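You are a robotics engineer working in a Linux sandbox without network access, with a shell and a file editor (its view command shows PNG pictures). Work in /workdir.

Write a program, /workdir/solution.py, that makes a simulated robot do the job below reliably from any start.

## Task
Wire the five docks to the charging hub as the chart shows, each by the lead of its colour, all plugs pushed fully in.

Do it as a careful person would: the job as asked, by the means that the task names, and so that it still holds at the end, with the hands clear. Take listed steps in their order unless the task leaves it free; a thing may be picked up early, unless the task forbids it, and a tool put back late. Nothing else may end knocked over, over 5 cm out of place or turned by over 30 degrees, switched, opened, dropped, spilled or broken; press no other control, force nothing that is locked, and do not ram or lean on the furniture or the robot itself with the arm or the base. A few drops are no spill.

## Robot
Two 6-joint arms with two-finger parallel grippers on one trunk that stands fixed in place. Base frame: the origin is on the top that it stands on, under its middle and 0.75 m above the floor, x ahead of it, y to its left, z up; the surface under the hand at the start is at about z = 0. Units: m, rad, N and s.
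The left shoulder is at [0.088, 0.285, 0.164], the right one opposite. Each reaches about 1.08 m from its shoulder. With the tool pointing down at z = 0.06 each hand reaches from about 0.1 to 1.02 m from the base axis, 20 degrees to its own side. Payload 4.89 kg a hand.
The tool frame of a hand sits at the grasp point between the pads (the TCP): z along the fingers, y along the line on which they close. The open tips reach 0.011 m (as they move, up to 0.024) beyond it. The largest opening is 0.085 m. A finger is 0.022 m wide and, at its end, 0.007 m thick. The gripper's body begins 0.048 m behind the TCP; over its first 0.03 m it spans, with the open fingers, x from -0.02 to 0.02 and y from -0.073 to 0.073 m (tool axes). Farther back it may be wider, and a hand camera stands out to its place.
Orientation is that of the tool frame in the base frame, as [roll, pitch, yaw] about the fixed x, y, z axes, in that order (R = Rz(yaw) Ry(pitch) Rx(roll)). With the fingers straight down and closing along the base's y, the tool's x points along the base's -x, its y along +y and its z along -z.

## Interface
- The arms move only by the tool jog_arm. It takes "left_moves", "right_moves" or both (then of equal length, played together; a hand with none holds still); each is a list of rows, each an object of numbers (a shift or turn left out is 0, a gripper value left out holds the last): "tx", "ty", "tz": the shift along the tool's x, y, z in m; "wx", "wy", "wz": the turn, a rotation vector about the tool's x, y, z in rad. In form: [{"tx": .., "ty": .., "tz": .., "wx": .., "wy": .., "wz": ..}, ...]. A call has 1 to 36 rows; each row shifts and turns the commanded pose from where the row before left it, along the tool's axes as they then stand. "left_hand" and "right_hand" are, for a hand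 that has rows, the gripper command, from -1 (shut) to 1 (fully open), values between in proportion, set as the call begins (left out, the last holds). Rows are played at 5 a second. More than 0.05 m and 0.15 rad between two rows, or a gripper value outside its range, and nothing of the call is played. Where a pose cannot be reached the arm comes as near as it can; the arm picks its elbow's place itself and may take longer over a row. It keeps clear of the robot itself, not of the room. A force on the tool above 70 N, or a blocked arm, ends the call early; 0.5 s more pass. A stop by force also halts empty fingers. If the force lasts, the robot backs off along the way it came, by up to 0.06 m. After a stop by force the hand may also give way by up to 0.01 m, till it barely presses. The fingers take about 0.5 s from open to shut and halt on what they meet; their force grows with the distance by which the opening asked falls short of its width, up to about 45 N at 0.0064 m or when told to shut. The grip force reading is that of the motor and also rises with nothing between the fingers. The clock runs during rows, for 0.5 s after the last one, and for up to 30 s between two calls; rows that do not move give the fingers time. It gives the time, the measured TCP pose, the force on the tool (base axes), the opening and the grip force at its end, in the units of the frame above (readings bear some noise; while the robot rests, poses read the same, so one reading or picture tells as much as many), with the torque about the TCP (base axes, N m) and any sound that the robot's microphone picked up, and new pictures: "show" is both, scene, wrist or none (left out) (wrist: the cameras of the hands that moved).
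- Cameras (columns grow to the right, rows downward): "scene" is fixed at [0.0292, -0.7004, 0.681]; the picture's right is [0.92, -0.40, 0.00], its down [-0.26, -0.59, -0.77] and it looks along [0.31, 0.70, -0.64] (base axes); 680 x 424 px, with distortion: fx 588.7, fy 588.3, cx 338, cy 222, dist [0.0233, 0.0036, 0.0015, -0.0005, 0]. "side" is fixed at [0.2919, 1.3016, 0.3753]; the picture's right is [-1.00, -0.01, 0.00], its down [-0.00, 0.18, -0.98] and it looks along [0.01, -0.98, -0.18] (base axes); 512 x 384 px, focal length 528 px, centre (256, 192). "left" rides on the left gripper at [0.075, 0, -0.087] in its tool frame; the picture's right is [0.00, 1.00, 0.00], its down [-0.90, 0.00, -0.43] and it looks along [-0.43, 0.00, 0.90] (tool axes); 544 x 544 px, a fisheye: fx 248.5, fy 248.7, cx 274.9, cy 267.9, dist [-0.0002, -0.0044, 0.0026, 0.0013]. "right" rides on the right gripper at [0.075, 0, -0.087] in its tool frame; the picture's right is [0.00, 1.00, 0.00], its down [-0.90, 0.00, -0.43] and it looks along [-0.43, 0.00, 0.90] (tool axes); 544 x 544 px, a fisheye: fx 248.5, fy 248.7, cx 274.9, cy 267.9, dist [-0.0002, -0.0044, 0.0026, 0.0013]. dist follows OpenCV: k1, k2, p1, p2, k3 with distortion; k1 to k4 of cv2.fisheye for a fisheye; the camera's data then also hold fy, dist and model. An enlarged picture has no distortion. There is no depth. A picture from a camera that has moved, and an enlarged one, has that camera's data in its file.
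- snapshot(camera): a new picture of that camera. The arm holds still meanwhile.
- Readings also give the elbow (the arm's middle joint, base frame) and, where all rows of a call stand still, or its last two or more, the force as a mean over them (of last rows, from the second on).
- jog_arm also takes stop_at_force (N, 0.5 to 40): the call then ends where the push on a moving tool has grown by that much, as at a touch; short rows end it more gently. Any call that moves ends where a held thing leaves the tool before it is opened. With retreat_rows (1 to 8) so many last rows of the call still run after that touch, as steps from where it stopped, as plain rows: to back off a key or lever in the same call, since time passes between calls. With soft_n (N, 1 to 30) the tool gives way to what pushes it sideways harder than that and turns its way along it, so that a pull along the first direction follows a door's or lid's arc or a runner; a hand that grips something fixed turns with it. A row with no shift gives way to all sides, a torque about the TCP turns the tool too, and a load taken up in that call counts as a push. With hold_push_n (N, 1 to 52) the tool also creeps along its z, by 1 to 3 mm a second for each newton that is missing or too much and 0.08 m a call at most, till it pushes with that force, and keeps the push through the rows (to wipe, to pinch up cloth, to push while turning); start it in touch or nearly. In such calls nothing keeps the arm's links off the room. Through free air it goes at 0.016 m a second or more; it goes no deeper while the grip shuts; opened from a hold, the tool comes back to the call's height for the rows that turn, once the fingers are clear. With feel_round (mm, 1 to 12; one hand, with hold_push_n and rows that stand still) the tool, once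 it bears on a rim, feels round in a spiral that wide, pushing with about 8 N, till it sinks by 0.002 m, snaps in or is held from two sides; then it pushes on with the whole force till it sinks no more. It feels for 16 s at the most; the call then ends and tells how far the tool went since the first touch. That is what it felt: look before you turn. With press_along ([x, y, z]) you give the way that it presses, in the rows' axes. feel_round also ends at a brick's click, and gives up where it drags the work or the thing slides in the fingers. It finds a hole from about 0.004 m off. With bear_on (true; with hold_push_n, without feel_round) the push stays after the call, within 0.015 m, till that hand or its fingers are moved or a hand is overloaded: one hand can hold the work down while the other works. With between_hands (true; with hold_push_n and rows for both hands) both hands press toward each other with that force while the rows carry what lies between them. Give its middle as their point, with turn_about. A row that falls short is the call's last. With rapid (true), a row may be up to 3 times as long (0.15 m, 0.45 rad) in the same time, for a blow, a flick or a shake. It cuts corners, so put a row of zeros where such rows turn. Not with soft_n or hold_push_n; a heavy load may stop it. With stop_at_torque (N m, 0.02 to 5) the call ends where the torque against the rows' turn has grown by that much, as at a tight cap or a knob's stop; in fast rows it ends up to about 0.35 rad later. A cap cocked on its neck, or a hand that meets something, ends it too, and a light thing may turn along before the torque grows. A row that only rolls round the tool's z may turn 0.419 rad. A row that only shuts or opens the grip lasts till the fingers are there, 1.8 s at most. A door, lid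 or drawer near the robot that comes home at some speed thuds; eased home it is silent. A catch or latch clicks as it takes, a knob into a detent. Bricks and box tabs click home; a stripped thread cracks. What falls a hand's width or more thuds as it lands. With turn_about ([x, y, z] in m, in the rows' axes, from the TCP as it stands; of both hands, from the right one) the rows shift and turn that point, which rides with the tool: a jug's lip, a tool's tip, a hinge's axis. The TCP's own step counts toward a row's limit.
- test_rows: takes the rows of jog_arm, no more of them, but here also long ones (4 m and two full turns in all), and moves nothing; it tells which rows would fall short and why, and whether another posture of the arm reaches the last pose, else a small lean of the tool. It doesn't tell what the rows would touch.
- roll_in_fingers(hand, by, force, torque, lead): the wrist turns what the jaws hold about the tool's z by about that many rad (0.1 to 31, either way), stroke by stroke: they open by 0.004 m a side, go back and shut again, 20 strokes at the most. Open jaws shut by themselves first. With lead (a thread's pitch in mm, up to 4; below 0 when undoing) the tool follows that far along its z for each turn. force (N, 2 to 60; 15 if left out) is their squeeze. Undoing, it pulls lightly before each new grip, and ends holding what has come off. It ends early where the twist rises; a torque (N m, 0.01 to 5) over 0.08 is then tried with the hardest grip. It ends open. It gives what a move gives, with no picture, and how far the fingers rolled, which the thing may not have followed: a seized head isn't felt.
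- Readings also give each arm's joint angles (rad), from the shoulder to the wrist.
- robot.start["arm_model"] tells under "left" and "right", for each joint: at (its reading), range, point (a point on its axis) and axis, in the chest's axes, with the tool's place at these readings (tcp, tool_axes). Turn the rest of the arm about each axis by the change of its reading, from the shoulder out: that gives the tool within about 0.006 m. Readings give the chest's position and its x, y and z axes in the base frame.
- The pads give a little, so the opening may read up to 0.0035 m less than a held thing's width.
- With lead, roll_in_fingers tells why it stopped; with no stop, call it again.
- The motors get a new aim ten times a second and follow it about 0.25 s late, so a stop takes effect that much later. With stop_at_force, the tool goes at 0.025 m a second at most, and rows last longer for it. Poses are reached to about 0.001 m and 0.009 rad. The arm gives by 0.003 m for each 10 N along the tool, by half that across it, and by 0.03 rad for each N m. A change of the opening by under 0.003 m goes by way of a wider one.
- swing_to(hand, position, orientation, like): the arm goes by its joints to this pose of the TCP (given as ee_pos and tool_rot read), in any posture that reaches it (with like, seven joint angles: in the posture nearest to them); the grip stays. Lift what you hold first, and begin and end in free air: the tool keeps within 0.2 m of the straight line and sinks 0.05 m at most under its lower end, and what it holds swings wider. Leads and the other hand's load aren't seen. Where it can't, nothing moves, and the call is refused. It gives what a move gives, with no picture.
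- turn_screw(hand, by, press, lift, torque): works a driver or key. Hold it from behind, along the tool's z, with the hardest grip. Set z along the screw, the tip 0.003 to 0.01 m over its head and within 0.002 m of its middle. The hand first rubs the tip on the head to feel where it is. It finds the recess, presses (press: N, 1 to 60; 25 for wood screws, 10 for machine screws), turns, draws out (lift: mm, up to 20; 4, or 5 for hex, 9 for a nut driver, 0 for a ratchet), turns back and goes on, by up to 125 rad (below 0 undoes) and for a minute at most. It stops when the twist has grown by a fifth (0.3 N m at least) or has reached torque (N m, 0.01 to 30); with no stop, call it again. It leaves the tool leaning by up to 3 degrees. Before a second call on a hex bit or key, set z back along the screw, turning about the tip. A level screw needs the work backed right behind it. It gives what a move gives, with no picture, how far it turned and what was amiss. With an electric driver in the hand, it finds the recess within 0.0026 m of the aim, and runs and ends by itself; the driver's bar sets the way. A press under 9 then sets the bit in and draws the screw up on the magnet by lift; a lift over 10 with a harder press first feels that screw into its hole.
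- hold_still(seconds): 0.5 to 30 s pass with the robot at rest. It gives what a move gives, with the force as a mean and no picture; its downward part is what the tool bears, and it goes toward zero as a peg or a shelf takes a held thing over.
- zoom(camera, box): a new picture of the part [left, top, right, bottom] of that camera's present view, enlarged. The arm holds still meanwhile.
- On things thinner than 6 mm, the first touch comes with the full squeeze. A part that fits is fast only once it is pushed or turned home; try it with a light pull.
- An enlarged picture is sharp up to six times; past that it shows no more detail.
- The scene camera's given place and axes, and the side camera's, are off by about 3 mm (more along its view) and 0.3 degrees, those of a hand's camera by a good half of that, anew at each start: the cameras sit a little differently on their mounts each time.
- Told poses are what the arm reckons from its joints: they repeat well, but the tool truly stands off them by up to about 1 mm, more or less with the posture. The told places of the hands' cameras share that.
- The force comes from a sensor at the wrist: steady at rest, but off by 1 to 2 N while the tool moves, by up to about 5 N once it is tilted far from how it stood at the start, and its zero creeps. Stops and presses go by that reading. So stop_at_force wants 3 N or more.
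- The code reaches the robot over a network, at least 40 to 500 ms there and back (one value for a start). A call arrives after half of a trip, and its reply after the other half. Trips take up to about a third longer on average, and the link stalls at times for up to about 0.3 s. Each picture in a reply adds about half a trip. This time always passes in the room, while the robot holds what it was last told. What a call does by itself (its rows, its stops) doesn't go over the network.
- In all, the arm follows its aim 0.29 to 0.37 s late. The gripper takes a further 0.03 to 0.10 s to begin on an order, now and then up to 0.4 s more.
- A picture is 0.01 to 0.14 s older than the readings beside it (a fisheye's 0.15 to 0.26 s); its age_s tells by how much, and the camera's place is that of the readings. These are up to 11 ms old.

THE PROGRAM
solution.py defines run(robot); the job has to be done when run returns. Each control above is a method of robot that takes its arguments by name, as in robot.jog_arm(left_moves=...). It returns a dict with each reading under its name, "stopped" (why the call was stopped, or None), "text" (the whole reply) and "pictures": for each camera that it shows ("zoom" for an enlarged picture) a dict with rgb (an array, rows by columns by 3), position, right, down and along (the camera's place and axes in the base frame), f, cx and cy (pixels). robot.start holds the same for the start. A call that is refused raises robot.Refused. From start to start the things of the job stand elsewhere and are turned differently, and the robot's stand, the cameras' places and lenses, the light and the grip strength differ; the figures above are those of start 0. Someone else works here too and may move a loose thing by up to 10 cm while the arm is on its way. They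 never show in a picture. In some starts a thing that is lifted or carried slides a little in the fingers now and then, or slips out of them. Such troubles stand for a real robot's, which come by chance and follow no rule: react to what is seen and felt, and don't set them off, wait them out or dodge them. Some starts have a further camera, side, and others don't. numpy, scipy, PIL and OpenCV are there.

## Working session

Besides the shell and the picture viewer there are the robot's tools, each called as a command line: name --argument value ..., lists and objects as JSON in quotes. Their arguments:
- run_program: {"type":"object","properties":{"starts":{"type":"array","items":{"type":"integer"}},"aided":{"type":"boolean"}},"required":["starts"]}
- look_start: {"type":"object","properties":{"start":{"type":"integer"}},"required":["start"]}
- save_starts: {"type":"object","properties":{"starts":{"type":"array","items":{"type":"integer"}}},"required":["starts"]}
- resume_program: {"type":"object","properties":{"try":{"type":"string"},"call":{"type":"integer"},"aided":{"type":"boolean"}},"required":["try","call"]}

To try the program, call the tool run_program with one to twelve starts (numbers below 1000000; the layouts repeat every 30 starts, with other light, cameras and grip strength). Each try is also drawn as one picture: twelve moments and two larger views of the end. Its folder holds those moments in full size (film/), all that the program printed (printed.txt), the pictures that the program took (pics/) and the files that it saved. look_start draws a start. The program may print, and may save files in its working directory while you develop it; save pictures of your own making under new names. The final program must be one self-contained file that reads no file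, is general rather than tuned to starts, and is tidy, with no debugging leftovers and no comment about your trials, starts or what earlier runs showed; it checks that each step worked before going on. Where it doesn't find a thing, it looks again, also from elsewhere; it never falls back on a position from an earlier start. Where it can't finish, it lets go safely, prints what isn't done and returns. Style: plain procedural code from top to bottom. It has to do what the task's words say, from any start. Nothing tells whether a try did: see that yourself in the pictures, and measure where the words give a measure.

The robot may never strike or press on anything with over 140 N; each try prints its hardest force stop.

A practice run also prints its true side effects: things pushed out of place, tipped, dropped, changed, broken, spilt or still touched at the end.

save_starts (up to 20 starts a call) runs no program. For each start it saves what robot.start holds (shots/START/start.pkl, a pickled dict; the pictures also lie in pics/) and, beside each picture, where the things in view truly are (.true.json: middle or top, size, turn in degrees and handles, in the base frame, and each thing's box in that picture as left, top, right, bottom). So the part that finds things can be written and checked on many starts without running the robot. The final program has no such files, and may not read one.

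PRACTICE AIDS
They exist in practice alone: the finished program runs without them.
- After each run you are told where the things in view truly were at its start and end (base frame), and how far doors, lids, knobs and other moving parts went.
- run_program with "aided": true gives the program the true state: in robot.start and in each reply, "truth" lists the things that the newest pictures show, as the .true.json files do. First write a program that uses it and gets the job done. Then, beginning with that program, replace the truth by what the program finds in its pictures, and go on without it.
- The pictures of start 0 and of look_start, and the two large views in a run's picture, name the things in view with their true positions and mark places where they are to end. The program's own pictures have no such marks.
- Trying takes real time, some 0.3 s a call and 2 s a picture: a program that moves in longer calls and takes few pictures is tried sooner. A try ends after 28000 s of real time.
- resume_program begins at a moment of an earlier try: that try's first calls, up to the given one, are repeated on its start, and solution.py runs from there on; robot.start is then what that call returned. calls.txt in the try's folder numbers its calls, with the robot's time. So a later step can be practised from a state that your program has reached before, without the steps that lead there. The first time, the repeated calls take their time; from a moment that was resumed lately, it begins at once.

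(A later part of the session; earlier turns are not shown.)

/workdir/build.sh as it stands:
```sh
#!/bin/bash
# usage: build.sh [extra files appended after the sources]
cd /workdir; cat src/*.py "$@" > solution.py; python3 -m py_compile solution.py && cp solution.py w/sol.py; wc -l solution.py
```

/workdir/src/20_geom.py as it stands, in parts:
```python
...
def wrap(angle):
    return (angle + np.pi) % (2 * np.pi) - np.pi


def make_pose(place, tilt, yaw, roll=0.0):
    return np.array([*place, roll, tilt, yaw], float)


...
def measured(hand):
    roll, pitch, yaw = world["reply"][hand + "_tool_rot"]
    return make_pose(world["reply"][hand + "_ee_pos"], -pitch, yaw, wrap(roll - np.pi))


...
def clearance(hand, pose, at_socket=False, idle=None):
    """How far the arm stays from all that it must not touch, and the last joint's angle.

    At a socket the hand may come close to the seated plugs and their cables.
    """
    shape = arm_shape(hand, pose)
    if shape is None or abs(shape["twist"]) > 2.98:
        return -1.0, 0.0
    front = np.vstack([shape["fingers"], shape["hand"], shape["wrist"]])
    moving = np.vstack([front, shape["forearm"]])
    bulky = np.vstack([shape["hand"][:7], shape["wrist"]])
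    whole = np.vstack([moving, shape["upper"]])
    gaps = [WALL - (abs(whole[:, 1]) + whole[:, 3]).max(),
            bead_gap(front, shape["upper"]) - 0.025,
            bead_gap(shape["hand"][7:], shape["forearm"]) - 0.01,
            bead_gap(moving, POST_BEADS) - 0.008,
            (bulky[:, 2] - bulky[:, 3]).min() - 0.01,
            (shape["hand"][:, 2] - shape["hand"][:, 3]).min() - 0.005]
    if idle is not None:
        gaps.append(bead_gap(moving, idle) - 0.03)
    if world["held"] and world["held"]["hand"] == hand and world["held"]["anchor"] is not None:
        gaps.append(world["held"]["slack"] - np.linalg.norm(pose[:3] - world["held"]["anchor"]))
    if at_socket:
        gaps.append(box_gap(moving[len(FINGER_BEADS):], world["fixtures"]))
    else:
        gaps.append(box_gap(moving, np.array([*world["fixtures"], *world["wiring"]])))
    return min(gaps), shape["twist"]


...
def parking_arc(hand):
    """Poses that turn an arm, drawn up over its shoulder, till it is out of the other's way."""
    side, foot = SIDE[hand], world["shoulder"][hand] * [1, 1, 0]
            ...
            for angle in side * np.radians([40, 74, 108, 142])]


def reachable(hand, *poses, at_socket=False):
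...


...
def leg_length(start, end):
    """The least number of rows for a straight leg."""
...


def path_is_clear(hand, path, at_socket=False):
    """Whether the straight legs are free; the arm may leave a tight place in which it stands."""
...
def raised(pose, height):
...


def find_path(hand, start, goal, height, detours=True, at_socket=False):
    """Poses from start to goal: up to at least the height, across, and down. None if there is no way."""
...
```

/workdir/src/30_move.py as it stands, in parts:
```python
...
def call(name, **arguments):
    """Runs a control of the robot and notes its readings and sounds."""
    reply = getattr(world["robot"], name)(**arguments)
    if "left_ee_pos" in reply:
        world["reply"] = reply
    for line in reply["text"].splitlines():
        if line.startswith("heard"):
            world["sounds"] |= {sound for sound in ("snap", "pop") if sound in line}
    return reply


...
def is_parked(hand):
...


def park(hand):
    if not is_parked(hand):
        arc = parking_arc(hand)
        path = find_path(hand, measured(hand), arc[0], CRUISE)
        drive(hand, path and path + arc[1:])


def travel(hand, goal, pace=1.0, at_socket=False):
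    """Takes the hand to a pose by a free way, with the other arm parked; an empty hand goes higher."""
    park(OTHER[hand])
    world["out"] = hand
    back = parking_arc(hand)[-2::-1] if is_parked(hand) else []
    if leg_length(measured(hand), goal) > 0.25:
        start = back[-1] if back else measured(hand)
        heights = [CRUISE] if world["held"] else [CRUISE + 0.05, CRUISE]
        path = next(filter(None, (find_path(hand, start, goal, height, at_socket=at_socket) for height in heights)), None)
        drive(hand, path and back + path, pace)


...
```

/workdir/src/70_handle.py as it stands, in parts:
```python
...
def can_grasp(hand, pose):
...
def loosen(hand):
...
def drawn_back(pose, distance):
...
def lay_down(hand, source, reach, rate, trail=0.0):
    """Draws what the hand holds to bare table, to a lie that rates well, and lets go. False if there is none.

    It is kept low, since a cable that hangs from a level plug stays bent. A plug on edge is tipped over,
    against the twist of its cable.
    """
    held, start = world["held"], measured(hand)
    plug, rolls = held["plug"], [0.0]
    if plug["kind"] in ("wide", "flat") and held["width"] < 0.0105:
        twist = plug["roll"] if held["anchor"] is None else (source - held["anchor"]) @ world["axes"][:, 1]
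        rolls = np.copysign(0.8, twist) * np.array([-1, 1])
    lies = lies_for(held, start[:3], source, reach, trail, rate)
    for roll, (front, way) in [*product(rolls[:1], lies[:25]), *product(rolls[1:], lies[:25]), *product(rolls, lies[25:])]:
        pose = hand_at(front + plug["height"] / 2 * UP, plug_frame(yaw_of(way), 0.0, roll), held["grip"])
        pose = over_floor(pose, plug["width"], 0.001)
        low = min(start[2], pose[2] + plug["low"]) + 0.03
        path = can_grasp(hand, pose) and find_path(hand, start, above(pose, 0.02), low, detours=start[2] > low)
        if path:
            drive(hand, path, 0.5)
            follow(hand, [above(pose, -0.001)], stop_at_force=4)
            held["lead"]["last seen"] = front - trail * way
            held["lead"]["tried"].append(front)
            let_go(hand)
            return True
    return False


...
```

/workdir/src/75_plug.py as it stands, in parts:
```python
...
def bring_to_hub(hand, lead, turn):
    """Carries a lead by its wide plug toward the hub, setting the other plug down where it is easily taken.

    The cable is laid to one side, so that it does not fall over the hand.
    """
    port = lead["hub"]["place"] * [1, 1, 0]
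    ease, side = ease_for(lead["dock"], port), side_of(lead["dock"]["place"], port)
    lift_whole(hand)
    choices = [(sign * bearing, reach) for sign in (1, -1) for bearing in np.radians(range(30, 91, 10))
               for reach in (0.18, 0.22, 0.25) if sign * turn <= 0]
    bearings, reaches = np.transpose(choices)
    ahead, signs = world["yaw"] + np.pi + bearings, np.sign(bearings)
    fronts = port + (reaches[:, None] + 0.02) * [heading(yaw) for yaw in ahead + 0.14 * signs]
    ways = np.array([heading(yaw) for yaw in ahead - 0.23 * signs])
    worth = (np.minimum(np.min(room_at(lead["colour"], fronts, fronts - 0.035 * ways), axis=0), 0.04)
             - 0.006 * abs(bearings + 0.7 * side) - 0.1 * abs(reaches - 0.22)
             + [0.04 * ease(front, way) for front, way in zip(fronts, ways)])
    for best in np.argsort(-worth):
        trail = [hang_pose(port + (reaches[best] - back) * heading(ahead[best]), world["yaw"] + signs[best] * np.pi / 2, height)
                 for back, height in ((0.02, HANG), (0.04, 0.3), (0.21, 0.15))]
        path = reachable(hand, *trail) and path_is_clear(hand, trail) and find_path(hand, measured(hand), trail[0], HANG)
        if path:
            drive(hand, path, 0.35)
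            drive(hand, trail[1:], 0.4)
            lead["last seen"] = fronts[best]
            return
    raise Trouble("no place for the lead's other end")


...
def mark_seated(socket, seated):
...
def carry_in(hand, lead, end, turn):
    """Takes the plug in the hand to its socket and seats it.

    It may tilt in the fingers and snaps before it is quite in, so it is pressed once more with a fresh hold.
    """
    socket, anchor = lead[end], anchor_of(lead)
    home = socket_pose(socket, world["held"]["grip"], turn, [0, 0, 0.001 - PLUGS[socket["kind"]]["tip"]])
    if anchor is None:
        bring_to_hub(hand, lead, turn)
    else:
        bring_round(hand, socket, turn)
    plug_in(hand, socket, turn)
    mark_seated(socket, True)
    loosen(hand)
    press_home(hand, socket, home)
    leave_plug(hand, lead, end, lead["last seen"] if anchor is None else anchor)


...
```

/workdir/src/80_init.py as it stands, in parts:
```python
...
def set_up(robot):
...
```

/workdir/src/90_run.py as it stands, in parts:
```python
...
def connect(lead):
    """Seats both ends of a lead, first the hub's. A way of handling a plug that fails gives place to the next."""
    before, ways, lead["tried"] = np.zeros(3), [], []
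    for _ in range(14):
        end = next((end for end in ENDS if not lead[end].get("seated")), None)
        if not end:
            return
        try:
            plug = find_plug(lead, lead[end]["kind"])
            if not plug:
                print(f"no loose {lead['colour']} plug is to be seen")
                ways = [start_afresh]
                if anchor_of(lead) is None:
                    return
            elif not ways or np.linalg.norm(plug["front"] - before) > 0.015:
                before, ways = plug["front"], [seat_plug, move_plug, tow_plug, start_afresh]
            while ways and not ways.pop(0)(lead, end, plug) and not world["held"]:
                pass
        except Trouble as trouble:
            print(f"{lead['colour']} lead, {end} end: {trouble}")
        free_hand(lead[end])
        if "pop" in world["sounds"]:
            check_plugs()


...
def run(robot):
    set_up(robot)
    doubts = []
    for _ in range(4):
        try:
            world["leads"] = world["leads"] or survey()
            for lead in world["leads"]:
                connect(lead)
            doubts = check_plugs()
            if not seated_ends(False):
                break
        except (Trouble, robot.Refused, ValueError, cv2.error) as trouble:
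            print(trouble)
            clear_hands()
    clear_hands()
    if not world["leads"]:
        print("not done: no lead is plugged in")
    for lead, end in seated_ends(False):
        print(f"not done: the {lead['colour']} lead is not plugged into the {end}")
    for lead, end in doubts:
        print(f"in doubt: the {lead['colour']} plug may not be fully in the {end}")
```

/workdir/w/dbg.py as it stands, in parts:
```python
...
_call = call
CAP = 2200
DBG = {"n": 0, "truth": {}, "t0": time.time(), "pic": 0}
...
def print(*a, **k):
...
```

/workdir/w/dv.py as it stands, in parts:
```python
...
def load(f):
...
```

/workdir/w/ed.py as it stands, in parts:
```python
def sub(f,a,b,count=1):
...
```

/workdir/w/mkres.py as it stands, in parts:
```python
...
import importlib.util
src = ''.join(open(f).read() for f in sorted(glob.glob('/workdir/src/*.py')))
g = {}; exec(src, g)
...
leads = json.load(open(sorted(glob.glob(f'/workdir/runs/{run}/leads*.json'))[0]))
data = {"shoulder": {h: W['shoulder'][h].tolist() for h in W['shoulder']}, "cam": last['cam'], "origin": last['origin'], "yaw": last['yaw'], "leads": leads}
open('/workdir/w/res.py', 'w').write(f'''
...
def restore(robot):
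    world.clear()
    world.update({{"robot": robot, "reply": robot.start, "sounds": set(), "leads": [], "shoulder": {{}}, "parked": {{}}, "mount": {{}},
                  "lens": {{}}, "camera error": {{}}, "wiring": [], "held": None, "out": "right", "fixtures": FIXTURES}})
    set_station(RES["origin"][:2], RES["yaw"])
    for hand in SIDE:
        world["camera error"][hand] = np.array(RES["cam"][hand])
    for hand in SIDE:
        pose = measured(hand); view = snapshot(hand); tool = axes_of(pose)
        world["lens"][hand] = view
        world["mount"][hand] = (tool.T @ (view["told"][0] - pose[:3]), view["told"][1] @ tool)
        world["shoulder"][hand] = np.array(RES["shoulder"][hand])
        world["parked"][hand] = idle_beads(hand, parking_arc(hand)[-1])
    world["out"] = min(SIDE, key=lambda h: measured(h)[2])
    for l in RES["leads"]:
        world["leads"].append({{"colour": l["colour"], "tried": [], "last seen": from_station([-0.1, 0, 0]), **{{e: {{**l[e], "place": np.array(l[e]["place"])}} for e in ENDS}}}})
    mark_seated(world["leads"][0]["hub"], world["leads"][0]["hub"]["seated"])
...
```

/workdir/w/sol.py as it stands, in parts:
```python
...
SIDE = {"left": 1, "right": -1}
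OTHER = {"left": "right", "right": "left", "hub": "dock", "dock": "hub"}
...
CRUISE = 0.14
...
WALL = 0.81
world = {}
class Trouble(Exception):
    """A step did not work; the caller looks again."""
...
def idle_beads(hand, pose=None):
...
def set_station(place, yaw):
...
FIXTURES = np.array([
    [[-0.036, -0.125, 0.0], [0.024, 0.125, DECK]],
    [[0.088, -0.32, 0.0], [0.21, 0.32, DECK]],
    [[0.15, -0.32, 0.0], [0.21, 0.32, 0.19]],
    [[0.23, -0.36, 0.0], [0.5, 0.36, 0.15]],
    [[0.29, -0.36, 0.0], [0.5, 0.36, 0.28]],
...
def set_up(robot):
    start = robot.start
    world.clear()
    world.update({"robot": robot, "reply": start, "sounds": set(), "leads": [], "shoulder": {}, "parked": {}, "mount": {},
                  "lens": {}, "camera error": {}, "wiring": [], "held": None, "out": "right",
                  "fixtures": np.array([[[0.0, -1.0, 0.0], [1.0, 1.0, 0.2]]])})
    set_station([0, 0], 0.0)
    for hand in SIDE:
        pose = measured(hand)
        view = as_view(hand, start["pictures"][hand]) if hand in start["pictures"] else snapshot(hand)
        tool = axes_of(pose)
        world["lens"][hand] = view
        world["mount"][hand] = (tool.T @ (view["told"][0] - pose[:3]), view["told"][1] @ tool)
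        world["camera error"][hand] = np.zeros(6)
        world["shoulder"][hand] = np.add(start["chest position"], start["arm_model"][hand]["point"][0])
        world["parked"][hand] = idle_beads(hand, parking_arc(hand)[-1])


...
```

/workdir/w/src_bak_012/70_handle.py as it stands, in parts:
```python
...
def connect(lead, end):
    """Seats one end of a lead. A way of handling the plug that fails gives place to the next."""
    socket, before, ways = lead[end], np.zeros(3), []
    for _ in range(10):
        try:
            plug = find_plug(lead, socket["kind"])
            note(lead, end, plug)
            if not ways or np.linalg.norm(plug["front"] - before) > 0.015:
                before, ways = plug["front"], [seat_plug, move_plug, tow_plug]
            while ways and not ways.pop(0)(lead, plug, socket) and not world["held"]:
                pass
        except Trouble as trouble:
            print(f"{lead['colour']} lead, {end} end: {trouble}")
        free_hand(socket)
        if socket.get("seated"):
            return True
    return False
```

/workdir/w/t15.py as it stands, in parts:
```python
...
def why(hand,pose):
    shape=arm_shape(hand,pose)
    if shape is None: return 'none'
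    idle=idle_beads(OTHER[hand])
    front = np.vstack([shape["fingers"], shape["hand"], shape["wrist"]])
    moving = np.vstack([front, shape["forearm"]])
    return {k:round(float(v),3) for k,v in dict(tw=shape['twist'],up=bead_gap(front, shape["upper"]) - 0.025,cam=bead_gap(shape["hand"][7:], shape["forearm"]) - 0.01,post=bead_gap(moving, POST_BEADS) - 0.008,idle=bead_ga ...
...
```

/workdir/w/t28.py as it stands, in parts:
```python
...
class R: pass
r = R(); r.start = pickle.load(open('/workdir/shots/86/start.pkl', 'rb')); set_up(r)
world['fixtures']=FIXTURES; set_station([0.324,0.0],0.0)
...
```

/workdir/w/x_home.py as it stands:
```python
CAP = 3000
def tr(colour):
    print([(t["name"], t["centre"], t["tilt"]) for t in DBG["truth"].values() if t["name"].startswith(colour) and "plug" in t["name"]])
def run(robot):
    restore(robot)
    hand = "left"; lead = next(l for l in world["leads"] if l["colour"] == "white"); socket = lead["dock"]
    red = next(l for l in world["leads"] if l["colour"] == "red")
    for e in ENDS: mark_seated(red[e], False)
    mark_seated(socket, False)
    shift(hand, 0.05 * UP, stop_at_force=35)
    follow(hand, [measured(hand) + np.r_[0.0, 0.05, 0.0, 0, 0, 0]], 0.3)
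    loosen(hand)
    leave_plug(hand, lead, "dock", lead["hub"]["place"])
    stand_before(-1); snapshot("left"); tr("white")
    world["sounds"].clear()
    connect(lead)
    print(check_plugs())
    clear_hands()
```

```bash
cd /workdir && python3 - <<'EOF'
import sys; sys.path.insert(0,'w')
from ed import *
sub('src/20_geom.py','''    if shape is None or abs(shape["twist"]) > 2.98:
        return -1.0, 0.0
''','''    if shape is None:
        return -1.0, 0.0
''')
sub('src/20_geom.py','''    gaps = [WALL - (abs(whole[:, 1]) + whole[:, 3]).max(),
''','''    gaps = [0.2 * (2.98 - abs(shape["twist"])),
            WALL - (abs(whole[:, 1]) + whole[:, 3]).max(),
''')
sub('src/30_move.py','''    reply = getattr(world["robot"], name)(**arguments)
''','''    try:
        reply = getattr(world["robot"], name)(**arguments)
    except world["robot"].Refused as refusal:
        raise Trouble(f"{name} was refused: {refusal}") from refusal
''')
sub('src/30_move.py','''def park(hand):
    if not is_parked(hand):
        arc''','''def work_free(hand):
    """Takes an empty hand out of a nook from which no plain way leads; failing that, the arm swings up by its joints."""
    start, goal = measured(hand), parking_arc(hand)[0]
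    if world["held"] or is_parked(hand) or find_path(hand, start, goal, CRUISE):
        return
    steps = (0, 0.07, -0.07, 0.15, -0.15)
    poses = [start + [x, y, z, *(-upright * start[3:5]), turn]
             for x, y, z, upright, turn in product(steps, steps, (0, 0.08, 0.2), (0, 1), (0, 0.6, -0.6))]
    for pose in sorted(poses, key=lambda pose: leg_length(start, pose)):
        if reachable(hand, pose) and path_is_clear(hand, [start, pose]) and find_path(hand, pose, goal, CRUISE, detours=False):
            if not follow(hand, [pose], 0.5):
                return
            break
    follow(hand, [raised(measured(hand), 0.25)], stop_at_force=8)
    call("swing_to", hand=hand, position=goal[:3].tolist(), orientation=[np.pi, 0.0, float(wrap(goal[5]))],
         like=world["posture"][hand])


def park(hand):
    if not is_parked(hand):
        work_free(hand)
        arc''')
sub('src/30_move.py','''    park(OTHER[hand])
    world["out"] = hand
''','''    park(OTHER[hand])
    work_free(hand)
    world["out"] = hand
''')
sub('src/80_init.py','''"wiring": [], "held": None, "out": "right",''','''"posture": {}, "wiring": [], "held": None, "out": "right",''')
sub('src/80_init.py','''        world["parked"][hand] =''','''        world["posture"][hand] = list(start[hand + "_joint angles"])
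        world["parked"][hand] =''')
sub('w/mkres.py','''"wiring": [], "held": None, "out": "right", "fixtures": FIXTURES}})''','''"wiring": [], "held": None, "out": "right", "fixtures": FIXTURES,
                  "posture": {{h: r.start[h + "_joint angles"] for h in g["SIDE"]}!r}}})'''.replace('{{h: r.start[h + "_joint angles"] for h in g["SIDE"]}!r}','{posture!r}'))
sub('w/mkres.py','''data = {''','''posture = W["posture"]
data = {''')
sub('src/70_handle.py','''    It is kept low, since a cable that hangs from a level plug stays bent. A plug on edge is tipped over,
    against the twist of its cable.''','''    It is kept low, since a cable that hangs from a level plug stays bent. A plug on edge is tipped over,
    first the way that its cable is likely to twist it, and the other way if it has rolled back.''')
sub('src/70_handle.py','''        rolls = np.copysign(0.8, twist) * np.array([-1, 1])
''','''        rolls = np.copysign(0.8, twist) * np.array([-1, 1]) * (-1) ** held["lead"]["tipped"]
        held["lead"]["tipped"] += held["anchor"] is not None
''')
sub('src/75_plug.py','''             - 0.006 * abs(bearings + 0.7 * side) - 0.1 * abs(reaches - 0.22)
''','''             - 0.006 * abs(bearings + 0.7 * side) - 0.1 * abs(reaches - 0.22) - 0.03 * (signs == lead.get("laid to"))
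''')
sub('src/75_plug.py','''            lead["last seen"] = fronts[best]
''','''            lead.update({"last seen": fronts[best], "laid to": signs[best]})
''')
sub('src/75_plug.py','''    The cable is laid to one side, so that it does not fall over the hand.''','''    The cable is laid to one side, so that it does not fall over the hand; a second time, to the other.''')
sub('src/75_plug.py','''    mark_seated(socket, True)
    loosen(hand)''','''    mark_seated(socket, True)
    lead.update(tried=[], tipped=0)
    loosen(hand)''')
sub('src/90_run.py','''    before, ways, lead["tried"] = np.zeros(3), [], []
    for _ in range(14):''','''    before, ways = np.zeros(3), []
    lead.update(tried=[], tipped=0)
    for _ in range(30):''')
sub('src/90_run.py','''                before, ways = plug["front"], [seat_plug, move_plug, tow_plug, start_afresh]
''','''                before, ways = plug["front"], [seat_plug, move_plug, tow_plug]
                ways.insert(1 if len(lead["tried"]) > 3 else 3, start_afresh)
''')
sub('src/90_run.py','''(Trouble, robot.Refused, ValueError, cv2.error)''','''(Trouble, ValueError, cv2.error)''')
sub('src/90_run.py','''    for _ in range(4):
        try:
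            world["leads"]''','''    for _ in range(3):
        try:
            world["leads"]''')
EOF
cat > w/t29.py <<'EOF'
import re,glob,pickle,time,numpy as np
src = ''.join(open(f).read() for f in sorted(glob.glob('/workdir/src/*.py')))
exec(src)
class R: pass
r = R(); r.start = pickle.load(open('/workdir/shots/86/start.pkl', 'rb')); set_up(r)
world['fixtures']=FIXTURES; set_station([0.324,0.0],0.0)
def put(hand,pose):
    world['reply']={**world['reply'],hand+'_ee_pos':pose[:3],hand+'_tool_rot':[pose[3]+np.pi,-pose[4],pose[5]]}
def follow(hand,path,*a,**k): put(hand,path[-1])
def call(name,**k): print('   SWING')
rng=np.random.default_rng(2); n=0; stuck=0
t0=time.time()
while n<2500 and time.time()-t0<240:
    hand=['left','right'][rng.integers(2)]
    put(OTHER[hand],parking_arc(OTHER[hand])[-1])
    pose=make_pose([rng.uniform(0.08,0.4),rng.uniform(-0.36,0.36),0.035],rng.choice([0,0.2,-0.2,0.4,-0.4,0.6,-0.6,0.96]),rng.uniform(-np.pi,np.pi),rng.choice([0,0,0.8,-0.8]))
    if not can_grasp(hand,pose): continue
    back=drawn_back(pose,0.035); up=raised(back,CRUISE)
    pose=up if path_is_clear(hand,[back,up],at_socket=True) else back
    n+=1
    if not find_path(hand,pose,parking_arc(hand)[0],CRUISE):
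        stuck+=1; put(hand,pose); t1=time.time(); work_free(hand)
        if stuck<25: print(hand,pose[:3].round(2),np.degrees(pose[3:]).round(),np.round(clearance(hand,pose),3),'->',(measured(hand)-pose)[:5].round(2),round(time.time()-t1,1))
print(n,stuck,time.time()-t0)
EOF
timeout 500 python3 w/t29.py
```

```text
   SWING
left [ 0.1  -0.24  0.14] [  0.  55. -17.] [ 0.014 -2.036] -> [0.   0.   0.11 0.   0.  ] 3.2
   SWING
right [0.07 0.22 0.14] [ 0. 55. 15.] [-1.00e-03 -1.86e+00] -> [0.   0.   0.11 0.   0.  ] 2.5
right [ 0.13 -0.19  0.06] [ 46.  34. -94.] [ 0.005 -0.058] -> [ 0.   -0.07  0.   -0.    0.  ] 0.1
left [0.31 0.32 0.06] [-46.  34. -27.] [0.005 1.261] -> [0.   0.07 0.   0.   0.  ] 0.1
   SWING
left [0.08 0.12 0.14] [ 46.  55. -34.] [-0.002 -1.128] -> [ 0.    0.    0.11 -0.    0.  ] 2.9
   SWING
left [0.14 0.15 0.14] [ 46.  55. -34.] [ 0.014 -1.379] -> [ 0.    0.    0.11 -0.    0.  ] 2.6
   SWING
right [0.38 0.23 0.14] [-46.  11.  -2.] [-1.  0.] -> [0.   0.   0.11 0.   0.  ] 0.4
   SWING
left [ 0.25 -0.29  0.14] [ 46. -34.  41.] [-1.  0.] -> [ 0.    0.    0.11 -0.    0.  ] 0.3
left [ 0.1  -0.28  0.14] [-46.  11.  43.] [ 0.005 -1.14 ] -> [0.07 0.   0.   0.   0.  ] 0.3
2500 9 63.7924063205719
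```

save_starts --starts '[132]'

```text
shots/132: start.pkl, pics/000_scene.true.json, pics/000_right.true.json, pics/000_left.true.json, pics/000_side.true.json
```

```bash
cd /workdir && sleep 1 && python3 - <<'EOF'
import pickle
s=pickle.load(open('shots/132/start.pkl','rb'))
import numpy as np
sh={h:np.add(s["chest position"], s["arm_model"][h]["point"][0]).tolist() for h in ('left','right')}
po={h:list(s[h+'_joint angles']) for h in ('left','right')}
open('w/x_free.py','w').write(f'''
CAP = 3000
def run(robot):
    world.update({{"robot": robot, "reply": robot.start, "sounds": set(), "leads": [], "shoulder": {{h: np.array(v) for h, v in {sh!r}.items()}},
                  "posture": {po!r}, "wiring": [], "held": None, "out": "right", "fixtures": FIXTURES, "parked": {{}}}})
    set_station([0.324, 0.0], 0.0)
    for hand in SIDE: world["parked"][hand] = idle_beads(hand, parking_arc(hand)[-1])
    hand = "right"; a = measured(hand)
    print("pose", a, clearance(hand, a), world["reply"]["right_joint angles"])
    work_free(hand); print("freed", measured(hand), clearance(hand, measured(hand)))
    print("path", find_path(hand, measured(hand), parking_arc(hand)[0], CRUISE) is not None)
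    follow(hand, [a], 0.5)
    goal = parking_arc(hand)[0]
    follow(hand, [raised(measured(hand), 0.25)], stop_at_force=8)
    r = call("swing_to", hand=hand, position=goal[:3].tolist(), orientation=[np.pi, 0.0, float(wrap(goal[5]))], like=world["posture"][hand])
    print(r["text"][:900].replace("\\n", " | "), measured(hand), goal, clearance(hand, measured(hand)))
    park(hand)
''')
EOF
./build.sh w/dbg.py w/x_free.py
```

```text
1893 solution.py
```

resume_program --try "024_start132" --call 113

```text
start 132: the program ran to its end; ended at 318 s after 4 calls; force stops 0; side effects: none; picture: runs/026_start132/film.png
truly, at the start (base frame, m): red charging lead middle [0.1, 0.241, 0.004]; red wide plug middle [0.078, 0.136, 0.005], turned -16.0 degrees; red small plug middle [0.107, 0.153, 0.004], turned 14.0 degrees; blue charging lead middle [0.191, 0.227, 0.002]; blue wide plug middle [0.176, 0.127, 0.005], turned -178.0 degrees; blue small plug middle [0.214, 0.123, 0.006], turned -179.0 degrees; green charging lead middle [0.206, -0.314, 0.002]; green wide plug middle [0.155, -0.222, 0.005], turned 17.0 degrees; green small plug middle [0.197, -0.211, 0.004], turned 17.0 degrees; yellow charging lead middle [0.272, 0.283, 0.002]; yellow wide plug middle [0.299, 0.181, 0.005], turned -153.0 degrees; yellow small plug middle [0.338, 0.201, 0.006], turned -153.0 degrees; white charging lead middle [0.333, -0.289, 0.002]; white wide plug middle [0.31, -0.186, 0.005], turned 1.0 degrees; white small plug middle [0.354, -0.187, 0.004], turned 1.0 degrees; docked torch middle [0.498, -0.135, 0.088], turned -90.0 degrees
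truly, at the end (base frame, m): red charging lead middle [0.1, 0.241, 0.004]; red wide plug middle [0.078, 0.136, 0.005], turned -16.0 degrees; red small plug middle [0.107, 0.153, 0.004], turned 14.0 degrees; blue charging lead middle [0.191, 0.227, 0.002]; blue wide plug middle [0.176, 0.127, 0.005], turned -178.0 degrees; blue small plug middle [0.214, 0.123, 0.006], turned -179.0 degrees; green charging lead middle [0.333, -0.131, 0.037]; green wide plug middle [0.324, -0.04, 0.044], turned 90.0 degrees; green small plug middle [0.255, -0.213, 0.007], turned -59.0 degrees; yellow charging lead middle [0.272, 0.283, 0.002]; yellow wide plug middle [0.299, 0.181, 0.005], turned -153.0 degrees; yellow small plug middle [0.338, 0.201, 0.006], turned -153.0 degrees; white charging lead middle [0.337, -0.288, 0.002]; white wide plug middle [0.311, -0.186, 0.005], turned 2.0 degrees; white small plug middle [0.354, -0.187, 0.004], turned 1.0 degrees
```

```bash
cd /workdir; cut -c1-900 runs/026_start132/log.txt
```

```text
## 300 pose [ 0.2457 -0.1934  0.1406 -0.7926 -0.      1.072 ] (np.float64(-0.016144515642305724), np.float64(3.0607225782115286)) [1.016, -0.241, 0.0, 2.578, 2.393, 2.361, 3.061]
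## 300 freed [ 0.2457 -0.1934  0.1406 -0.7926 -0.      1.072 ] (np.float64(-0.016144515642305724), np.float64(3.0607225782115286))
## 300 path True
  [1] t=301.7 right n=2 [ 0.2457 -0.1933  0.1406] [-45.4  -0.   61.4] F=[-2.2, -1.3, -0.7] w=0.0184  
  [2] t=307.9 right n=5 [ 0.2455 -0.1932  0.2496] [-45.4  -0.   61.4] F=[-2.1, -1.4, -1.2] w=0.0184 {'stop_at_force': 8} 
  [3] pic0 swing_to {'hand': 'right', 'position': [0.3259276432089454, -0.46784160986651074, 0.66], 'orientation': [3.141592653589793, 0.0, 2.443460952792061], 'like': [0.246, 0.082, 0.0, 1.578, 1.66, 1.571, 0.246]}
## 313 clock: 312.7 | left_ee_pos: [-0.0396, 0.671, 0.6583] | left_tool_rot: [3.138, -0.002, -0.667] | left_force: [-0.1, 0.4, -0.3] | left_torque: [-0.05, -0.06, -0.02] | left_grip_width: 0.0851 | left_finger_force: 0.0 | left_joint angles: [-2.464, -0.213, 0.0, 0.824, 0.609, 1.574, 0.012] | left_elbow: [0.1339, 0.3691, 0.579] | right_ee_pos: [0.3258, -0.4677, 0.6599] | right_tool_rot: [-3.14, 0.002, 2.442] | right_force: [0.1, 0.1, 0.3] | right_torque: [0.03, 0.03, -0.01] | right_grip_width: 0.0184 | right_finger_force: 0.1 | right_joint angles: [-0.695, -0.211, 0.0, 0.817, 0.607, 1.573, 0.005] | right_elbow: [-0.0041, -0.3582, 0.5799] | chest position: [0.0002, -0.0, 0.1641] | chest axes: [[1.0, 0.0, 0.0], [0.0, 1.0, 0.0], [0.0, 0.0, 1.0]] [ 0.3258 -0.4677  0.6599  0.0016 -0.002   2.442 ] [ 0.3259 -0.4678  0.66    0.      0.      2.4435] (np.float64(0.09072785046741288), np.float64(0.
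  [4] t=317.5 right n=18 [-0.0414 -0.6699  0.6597] [ 0.2  0.2 38.2] F=[0.1, 0.3, 0.5] w=0.0184  
```

```bash
cd /workdir && sed -i 's/^CAP = 2200/CAP = 1500/' w/dbg.py && ./build.sh w/dbg.py
```

```text
1876 solution.py
```

run_program --starts '[133,132]' --aided true

```text
start 133: the program ran to its end; ended at 1044 s after 402 calls; force stops 0; side effects: none; picture: runs/027_start133/film.png
truly, at the start (base frame, m): red charging lead middle [0.081, 0.182, 0.002]; red wide plug middle [0.116, 0.083, 0.005], turned -149.0 degrees; red small plug middle [0.153, 0.107, 0.004], turned -149.0 degrees; blue charging lead middle [0.201, 0.185, 0.002]; blue wide plug middle [0.208, 0.08, 0.005], turned -164.0 degrees; blue small plug middle [0.25, 0.092, 0.006], turned -164.0 degrees; green charging lead middle [0.196, -0.339, 0.002]; green wide plug middle [0.165, -0.238, 0.005], turned 5.0 degrees; green small plug middle [0.209, -0.236, 0.004], turned 5.0 degrees; yellow charging lead middle [0.351, 0.297, 0.002]; yellow wide plug middle [0.331, 0.193, 0.005], turned -178.0 degrees; yellow small plug middle [0.375, 0.194, 0.006], turned -179.0 degrees; white charging lead middle [0.346, -0.304, 0.002]; white wide plug middle [0.311, -0.205, 0.005], turned 7.0 degrees; white small plug middle [0.355, -0.2, 0.004], turned 8.0 degrees; docked torch middle [0.498, -0.135, 0.088], turned -90.0 degrees
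truly, at the end (base frame, m): red charging lead middle [0.394, 0.147, 0.108]; red wide plug middle [0.323, 0.04, 0.044], turned 90.0 degrees; red small plug middle [0.435, 0.27, 0.045], turned -90.0 degrees; blue charging lead middle [0.416, 0.083, 0.062]; blue wide plug middle [0.324, 0.08, 0.044], turned 91.0 degrees; blue small plug middle [0.435, 0.135, 0.044], turned 112.0 degrees; green charging lead middle [0.363, -0.03, 0.055]; green wide plug middle [0.324, -0.04, 0.044], turned 90.0 degrees; green small plug middle [0.436, 0.0, 0.045], turned -91.0 degrees; yellow charging lead middle [0.424, -0.036, 0.07]; yellow wide plug middle [0.323, 0.001, 0.044], turned 91.0 degrees; yellow small plug middle [0.436, -0.135, 0.043], turned 117.0 degrees; white charging lead middle [0.396, -0.171, 0.119]; white wide plug middle [0.323, -0.08, 0.044], turned 89.0 degrees; white small plug middle [0.435, -0.27, 0.045], turned -89.0 degrees

start 132: the program ran to its end; ended at 1501 s after 551 calls; force stops 0; side effects: red charge lead a is still touched; picture: runs/027_start132/film.png
truly, at the start (base frame, m): red charging lead middle [0.1, 0.241, 0.004]; red wide plug middle [0.078, 0.136, 0.005], turned -16.0 degrees; red small plug middle [0.107, 0.153, 0.004], turned 14.0 degrees; blue charging lead middle [0.191, 0.227, 0.002]; blue wide plug middle [0.176, 0.127, 0.005], turned -178.0 degrees; blue small plug middle [0.214, 0.123, 0.006], turned -179.0 degrees; green charging lead middle [0.206, -0.314, 0.002]; green wide plug middle [0.155, -0.222, 0.005], turned 17.0 degrees; green small plug middle [0.197, -0.211, 0.004], turned 17.0 degrees; yellow charging lead middle [0.272, 0.283, 0.002]; yellow wide plug middle [0.299,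 0.181, 0.005], turned -153.0 degrees; yellow small plug middle [0.338, 0.201, 0.006], turned -153.0 degrees; white charging lead middle [0.333, -0.289, 0.002]; white wide plug middle [0.31, -0.186, 0.005], turned 1.0 degrees; white small plug middle [0.354, -0.187, 0.004], turned 1.0 degrees; docked torch middle [0.498, -0.135, 0.088], turned -90.0 degrees
truly, at the end (base frame, m): red charging lead middle [0.315, 0.121, 0.033]; red wide plug middle [0.323, 0.04, 0.044], turned -91.0 degrees; red small plug middle [0.178, 0.183, 0.007], turned -97.0 degrees; blue charging lead middle [0.415, 0.083, 0.062]; blue wide plug middle [0.324, 0.08, 0.044], turned 90.0 degrees; blue small plug middle [0.436, 0.135, 0.043], turned 102.0 degrees; green charging lead middle [0.405, -0.065, 0.06]; green wide plug middle [0.324, -0.04, 0.044], turned 89.0 degrees; green small plug middle [0.436, 0.0, 0.045], turned 91.0 degrees; yellow charging lead middle [0.428, -0.039, 0.077]; yellow wide plug middle [0.324, 0.0, 0.044], turned 90.0 degrees; yellow small plug middle [0.436, -0.135, 0.043], turned 96.0 degrees; white charging lead middle [0.399, -0.17, 0.117]; white wide plug middle [0.323, -0.08, 0.044], turned 90.0 degrees; white small plug middle [0.436, -0.27, 0.045], turned -90.0 degrees; docked earphone case middle [0.498, 0.0, 0.055], turned -90.0 degrees
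```

```bash
cd /workdir && ls runs 2>/dev/null | tail; ls; cat w/lg.sh; w/lg.sh 027_start132 | grep -v "r4} .*snap\| mis 0.0[0-5] e \|^skew\|soft .*snap" | cut -c1-200 | wc -l
```

```text
023_start95
024_start126
024_start128
024_start130
024_start131
024_start132
024_start133
026_start132
027_start132
027_start133
__pycache__
build.sh
pics
runs
shots
solution.py
src
src_v1
start0
w
#!/bin/bash
# usage: lg.sh run_start [full]
for r in "$@"; do echo "=== $r"; grep '^##' /workdir/runs/$r/log.txt | sed 's/ \+/ /g; s/^## //; s/true slope.*err/e/; s/{.feel_round.: /r/; s/{.rows.: 15, .soft_n.: 2}/soft/; s/ low 0 views 2//' | grep -v "inhand\|_plug True\|other end\|seat_plug False" | cut -c1-130; done
18
```

```bash
cd /workdir && ls runs/027_start132; w/lg.sh 027_start132; wc -l runs/027_start132/*.txt; cat runs/027_start132/printed.txt | cut -c1-200 | head -100
```

```text
calls.txt
film
film.png
leads77.json
log.txt
pics
printed.txt
solution.py
truth.jsonl
=== 027_start132
103 [('green', -0.04, 0.0), ('yellow', 0.0, -0.135), ('blue', 0.08, 0.135), ('white', -0.08, -0.27), ('red', 0.04, 0.27)]
112 green hub wide pic 27 [ 0.152 -0.21 ] [ 0. -1. 107.] mis 0.02 e [ 0.6 -0.9 -0.3]
laid True left [ 0.21 -0.05] [-0. -1. 86.] 1.8 s
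153 green hub wide pic 33 [ 0.218 -0.042] [ 1. -1. 54.] mis 0.01 e [-0.7 -0.3 -0.2]
210 press wide left 0 r4} [-2. -0.3 -8.9] {'snap'}
219 press wide left 0 soft [-1.3 -0.1 -8.4] {'snap'}
245 green dock flat pic 38 [ 0.305 -0.322] [ 40. 1. -91.] mis 0.01 e [ 0.1 1. -0.1]
laid True right [0.17 0. ] [ 46. 0. 134.] 1.4 s
310 green dock flat pic 48 [ 0.134 -0.026] [ 91. -0. 121.] mis 0.01 e [ 1.3 -1.1 -0.4]
laid True right [ 0.14 -0.05] [-46. 0. -34.] 1.4 s
359 green dock flat pic 58 [ 0.111 -0.088] [ 91. 1. 142.] mis 0.01 e [ 1. -0.1 -0.1]
laid True right [ 0.21 -0.02] [-46. -1. -75.] 1.4 s
407 green dock flat pic 68 [ 0.152 -0.037] [ 91. -1. 104.] mis 0.01 e [ 0.2 -0.9 -0.3]
laid True right [ 0.13 -0.03] [ 46. -1. 127.] 1.4 s
452 green dock flat pic 77 [ 0.089 -0.046] [ 92. 1. 134.] mis 0.01 e [ 1.4 -0.4 -0.3]
452 AFRESH
468 took seated ('right', True) {'snap'}
513 press wide right 0 r4} [-1. -0.2 -9.2] {'pop', 'snap'}
523 press wide right 0 soft [-0.8 -0.2 -9. ] {'pop', 'snap'}
539 check {'pop', 'snap'}
stands True wide [-0. -0.04] 0.79 0.025
560 green dock flat pic 86 [0.182 0.092] [-89. 9. 135.] mis 0.01 e [ 1. -0.6 -0.2]
laid True right [ 0.17 -0.09] [ -46. 6. -150.] 1.3 s
599 green dock flat pic 91 [ 0.139 -0.055] [ 2. -1. -176.] mis 0.01 e [1. 0.2 0.2]
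642 press flat right 0 r4} [ 0.5 -0.6 -5.4] {'snap'}
652 press flat right 0 soft [-2. -0.4 -5.6] {'snap'}
678 yellow hub wide pic 97 [0.305 0.17 ] [ 3. 0. -63.] mis 0.01 e [-0. 1.3 -0.1]
laid True left [0.25 0.07] [-0. -1. 92.] 2.3 s
731 yellow hub wide pic 103 [0.253 0.059] [ -2. -1. -84.] mis 0.01 e [ 0.2 1.2 -0.2]
812 press wide right 0 r4} [-0.9 0.1 -8.7] {'snap'}
822 press wide right 0 soft [-0.9 -0.2 -8.8] {'snap'}
848 yellow dock round pic 108 [ 0.178 -0.137] [ 0. 1. -167.] mis 0.02 e [ 1.1 0.2 -0.4]
laid True right [ 0.14 -0.1 ] [ -0. 1. 178.] 1.2 s
882 yellow dock round pic 113 [ 0.163 -0.098] [ 0. -1. 177.] mis 0.02 e [ 1.1 -0.3 0.5]
laid True right [ 0.16 -0.16] [ 0. -1. -158.] 1.1 s
916 yellow dock round pic 118 [ 0.168 -0.152] [ 0. -0. -165.] mis 0.02 e [1. 0. 0.4]
laid True right [0.16 0.01] [ -0. 0. 136.] 1.2 s
952 yellow dock round pic 123 [0.167 0.013] [ 0. 0. 145.] mis 0.02 e [ 0.8 -0.5 -0.6]
skew -10
994 press round right 0 r4} [ -0.3 -0.3 -10.5] {'snap'}
1004 press round right 0 soft [-1.4 -0.6 -9.9] {'snap'}
1031 blue hub wide pic 129 [0.177 0.114] [ -3. -1. -88.] mis 0.01 e [ 0.4 0.3 -0. ]
skew -10
1105 press wide right 0 r4} [-1.3 0.1 -7.8] {'snap'}
1115 press wide right 0 soft [-1.2 -0. -9. ] {'snap'}
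1141 blue dock round pic 134 [ 0.167 -0.047] [ 0. 7. -162.] mis 0.01 e [ 0.4 -0.1 -0. ]
1181 press round right 0 r4} [ -0.9 -0.5 -10.2] {'snap'}
1191 press round right 0 soft [-1.1 -0.7 -9.9] {'snap'}
1217 white hub wide pic 140 [ 0.31 -0.173] [-1. -1. 92.] mis 0.04 e [ 0.6 -0.8 -0.2]
skew 10
1271 press wide right 0 r4} [-1.5 0.2 -8. ] {'snap'}
1280 press wide right 0 soft [-1.4 -0.4 -9. ] {'snap'}
1306 white dock flat pic 145 [ 0.162 -0.22 ] [ -10. -1. -149.] mis 0.04 e [1.5 0.3 1. ]
1364 press flat left 0 r4} [-0.2 0.3 -6.3] {'snap'}
1374 press flat left 0 soft [-1.5 -0.8 -6.1] {'snap'}
1400 red hub wide pic 150 [0.075 0.123] [ -4. -0. -106.] mis 0.03 e [ 0.8 0.2 -0.1]
skew -20
1492 press wide right 0 r7} [-1.3 0.2 -5.3] {'snap'}
CAP
  551 runs/027_start132/calls.txt
  663 runs/027_start132/log.txt
    0 runs/027_start132/printed.txt
 1214 total
```

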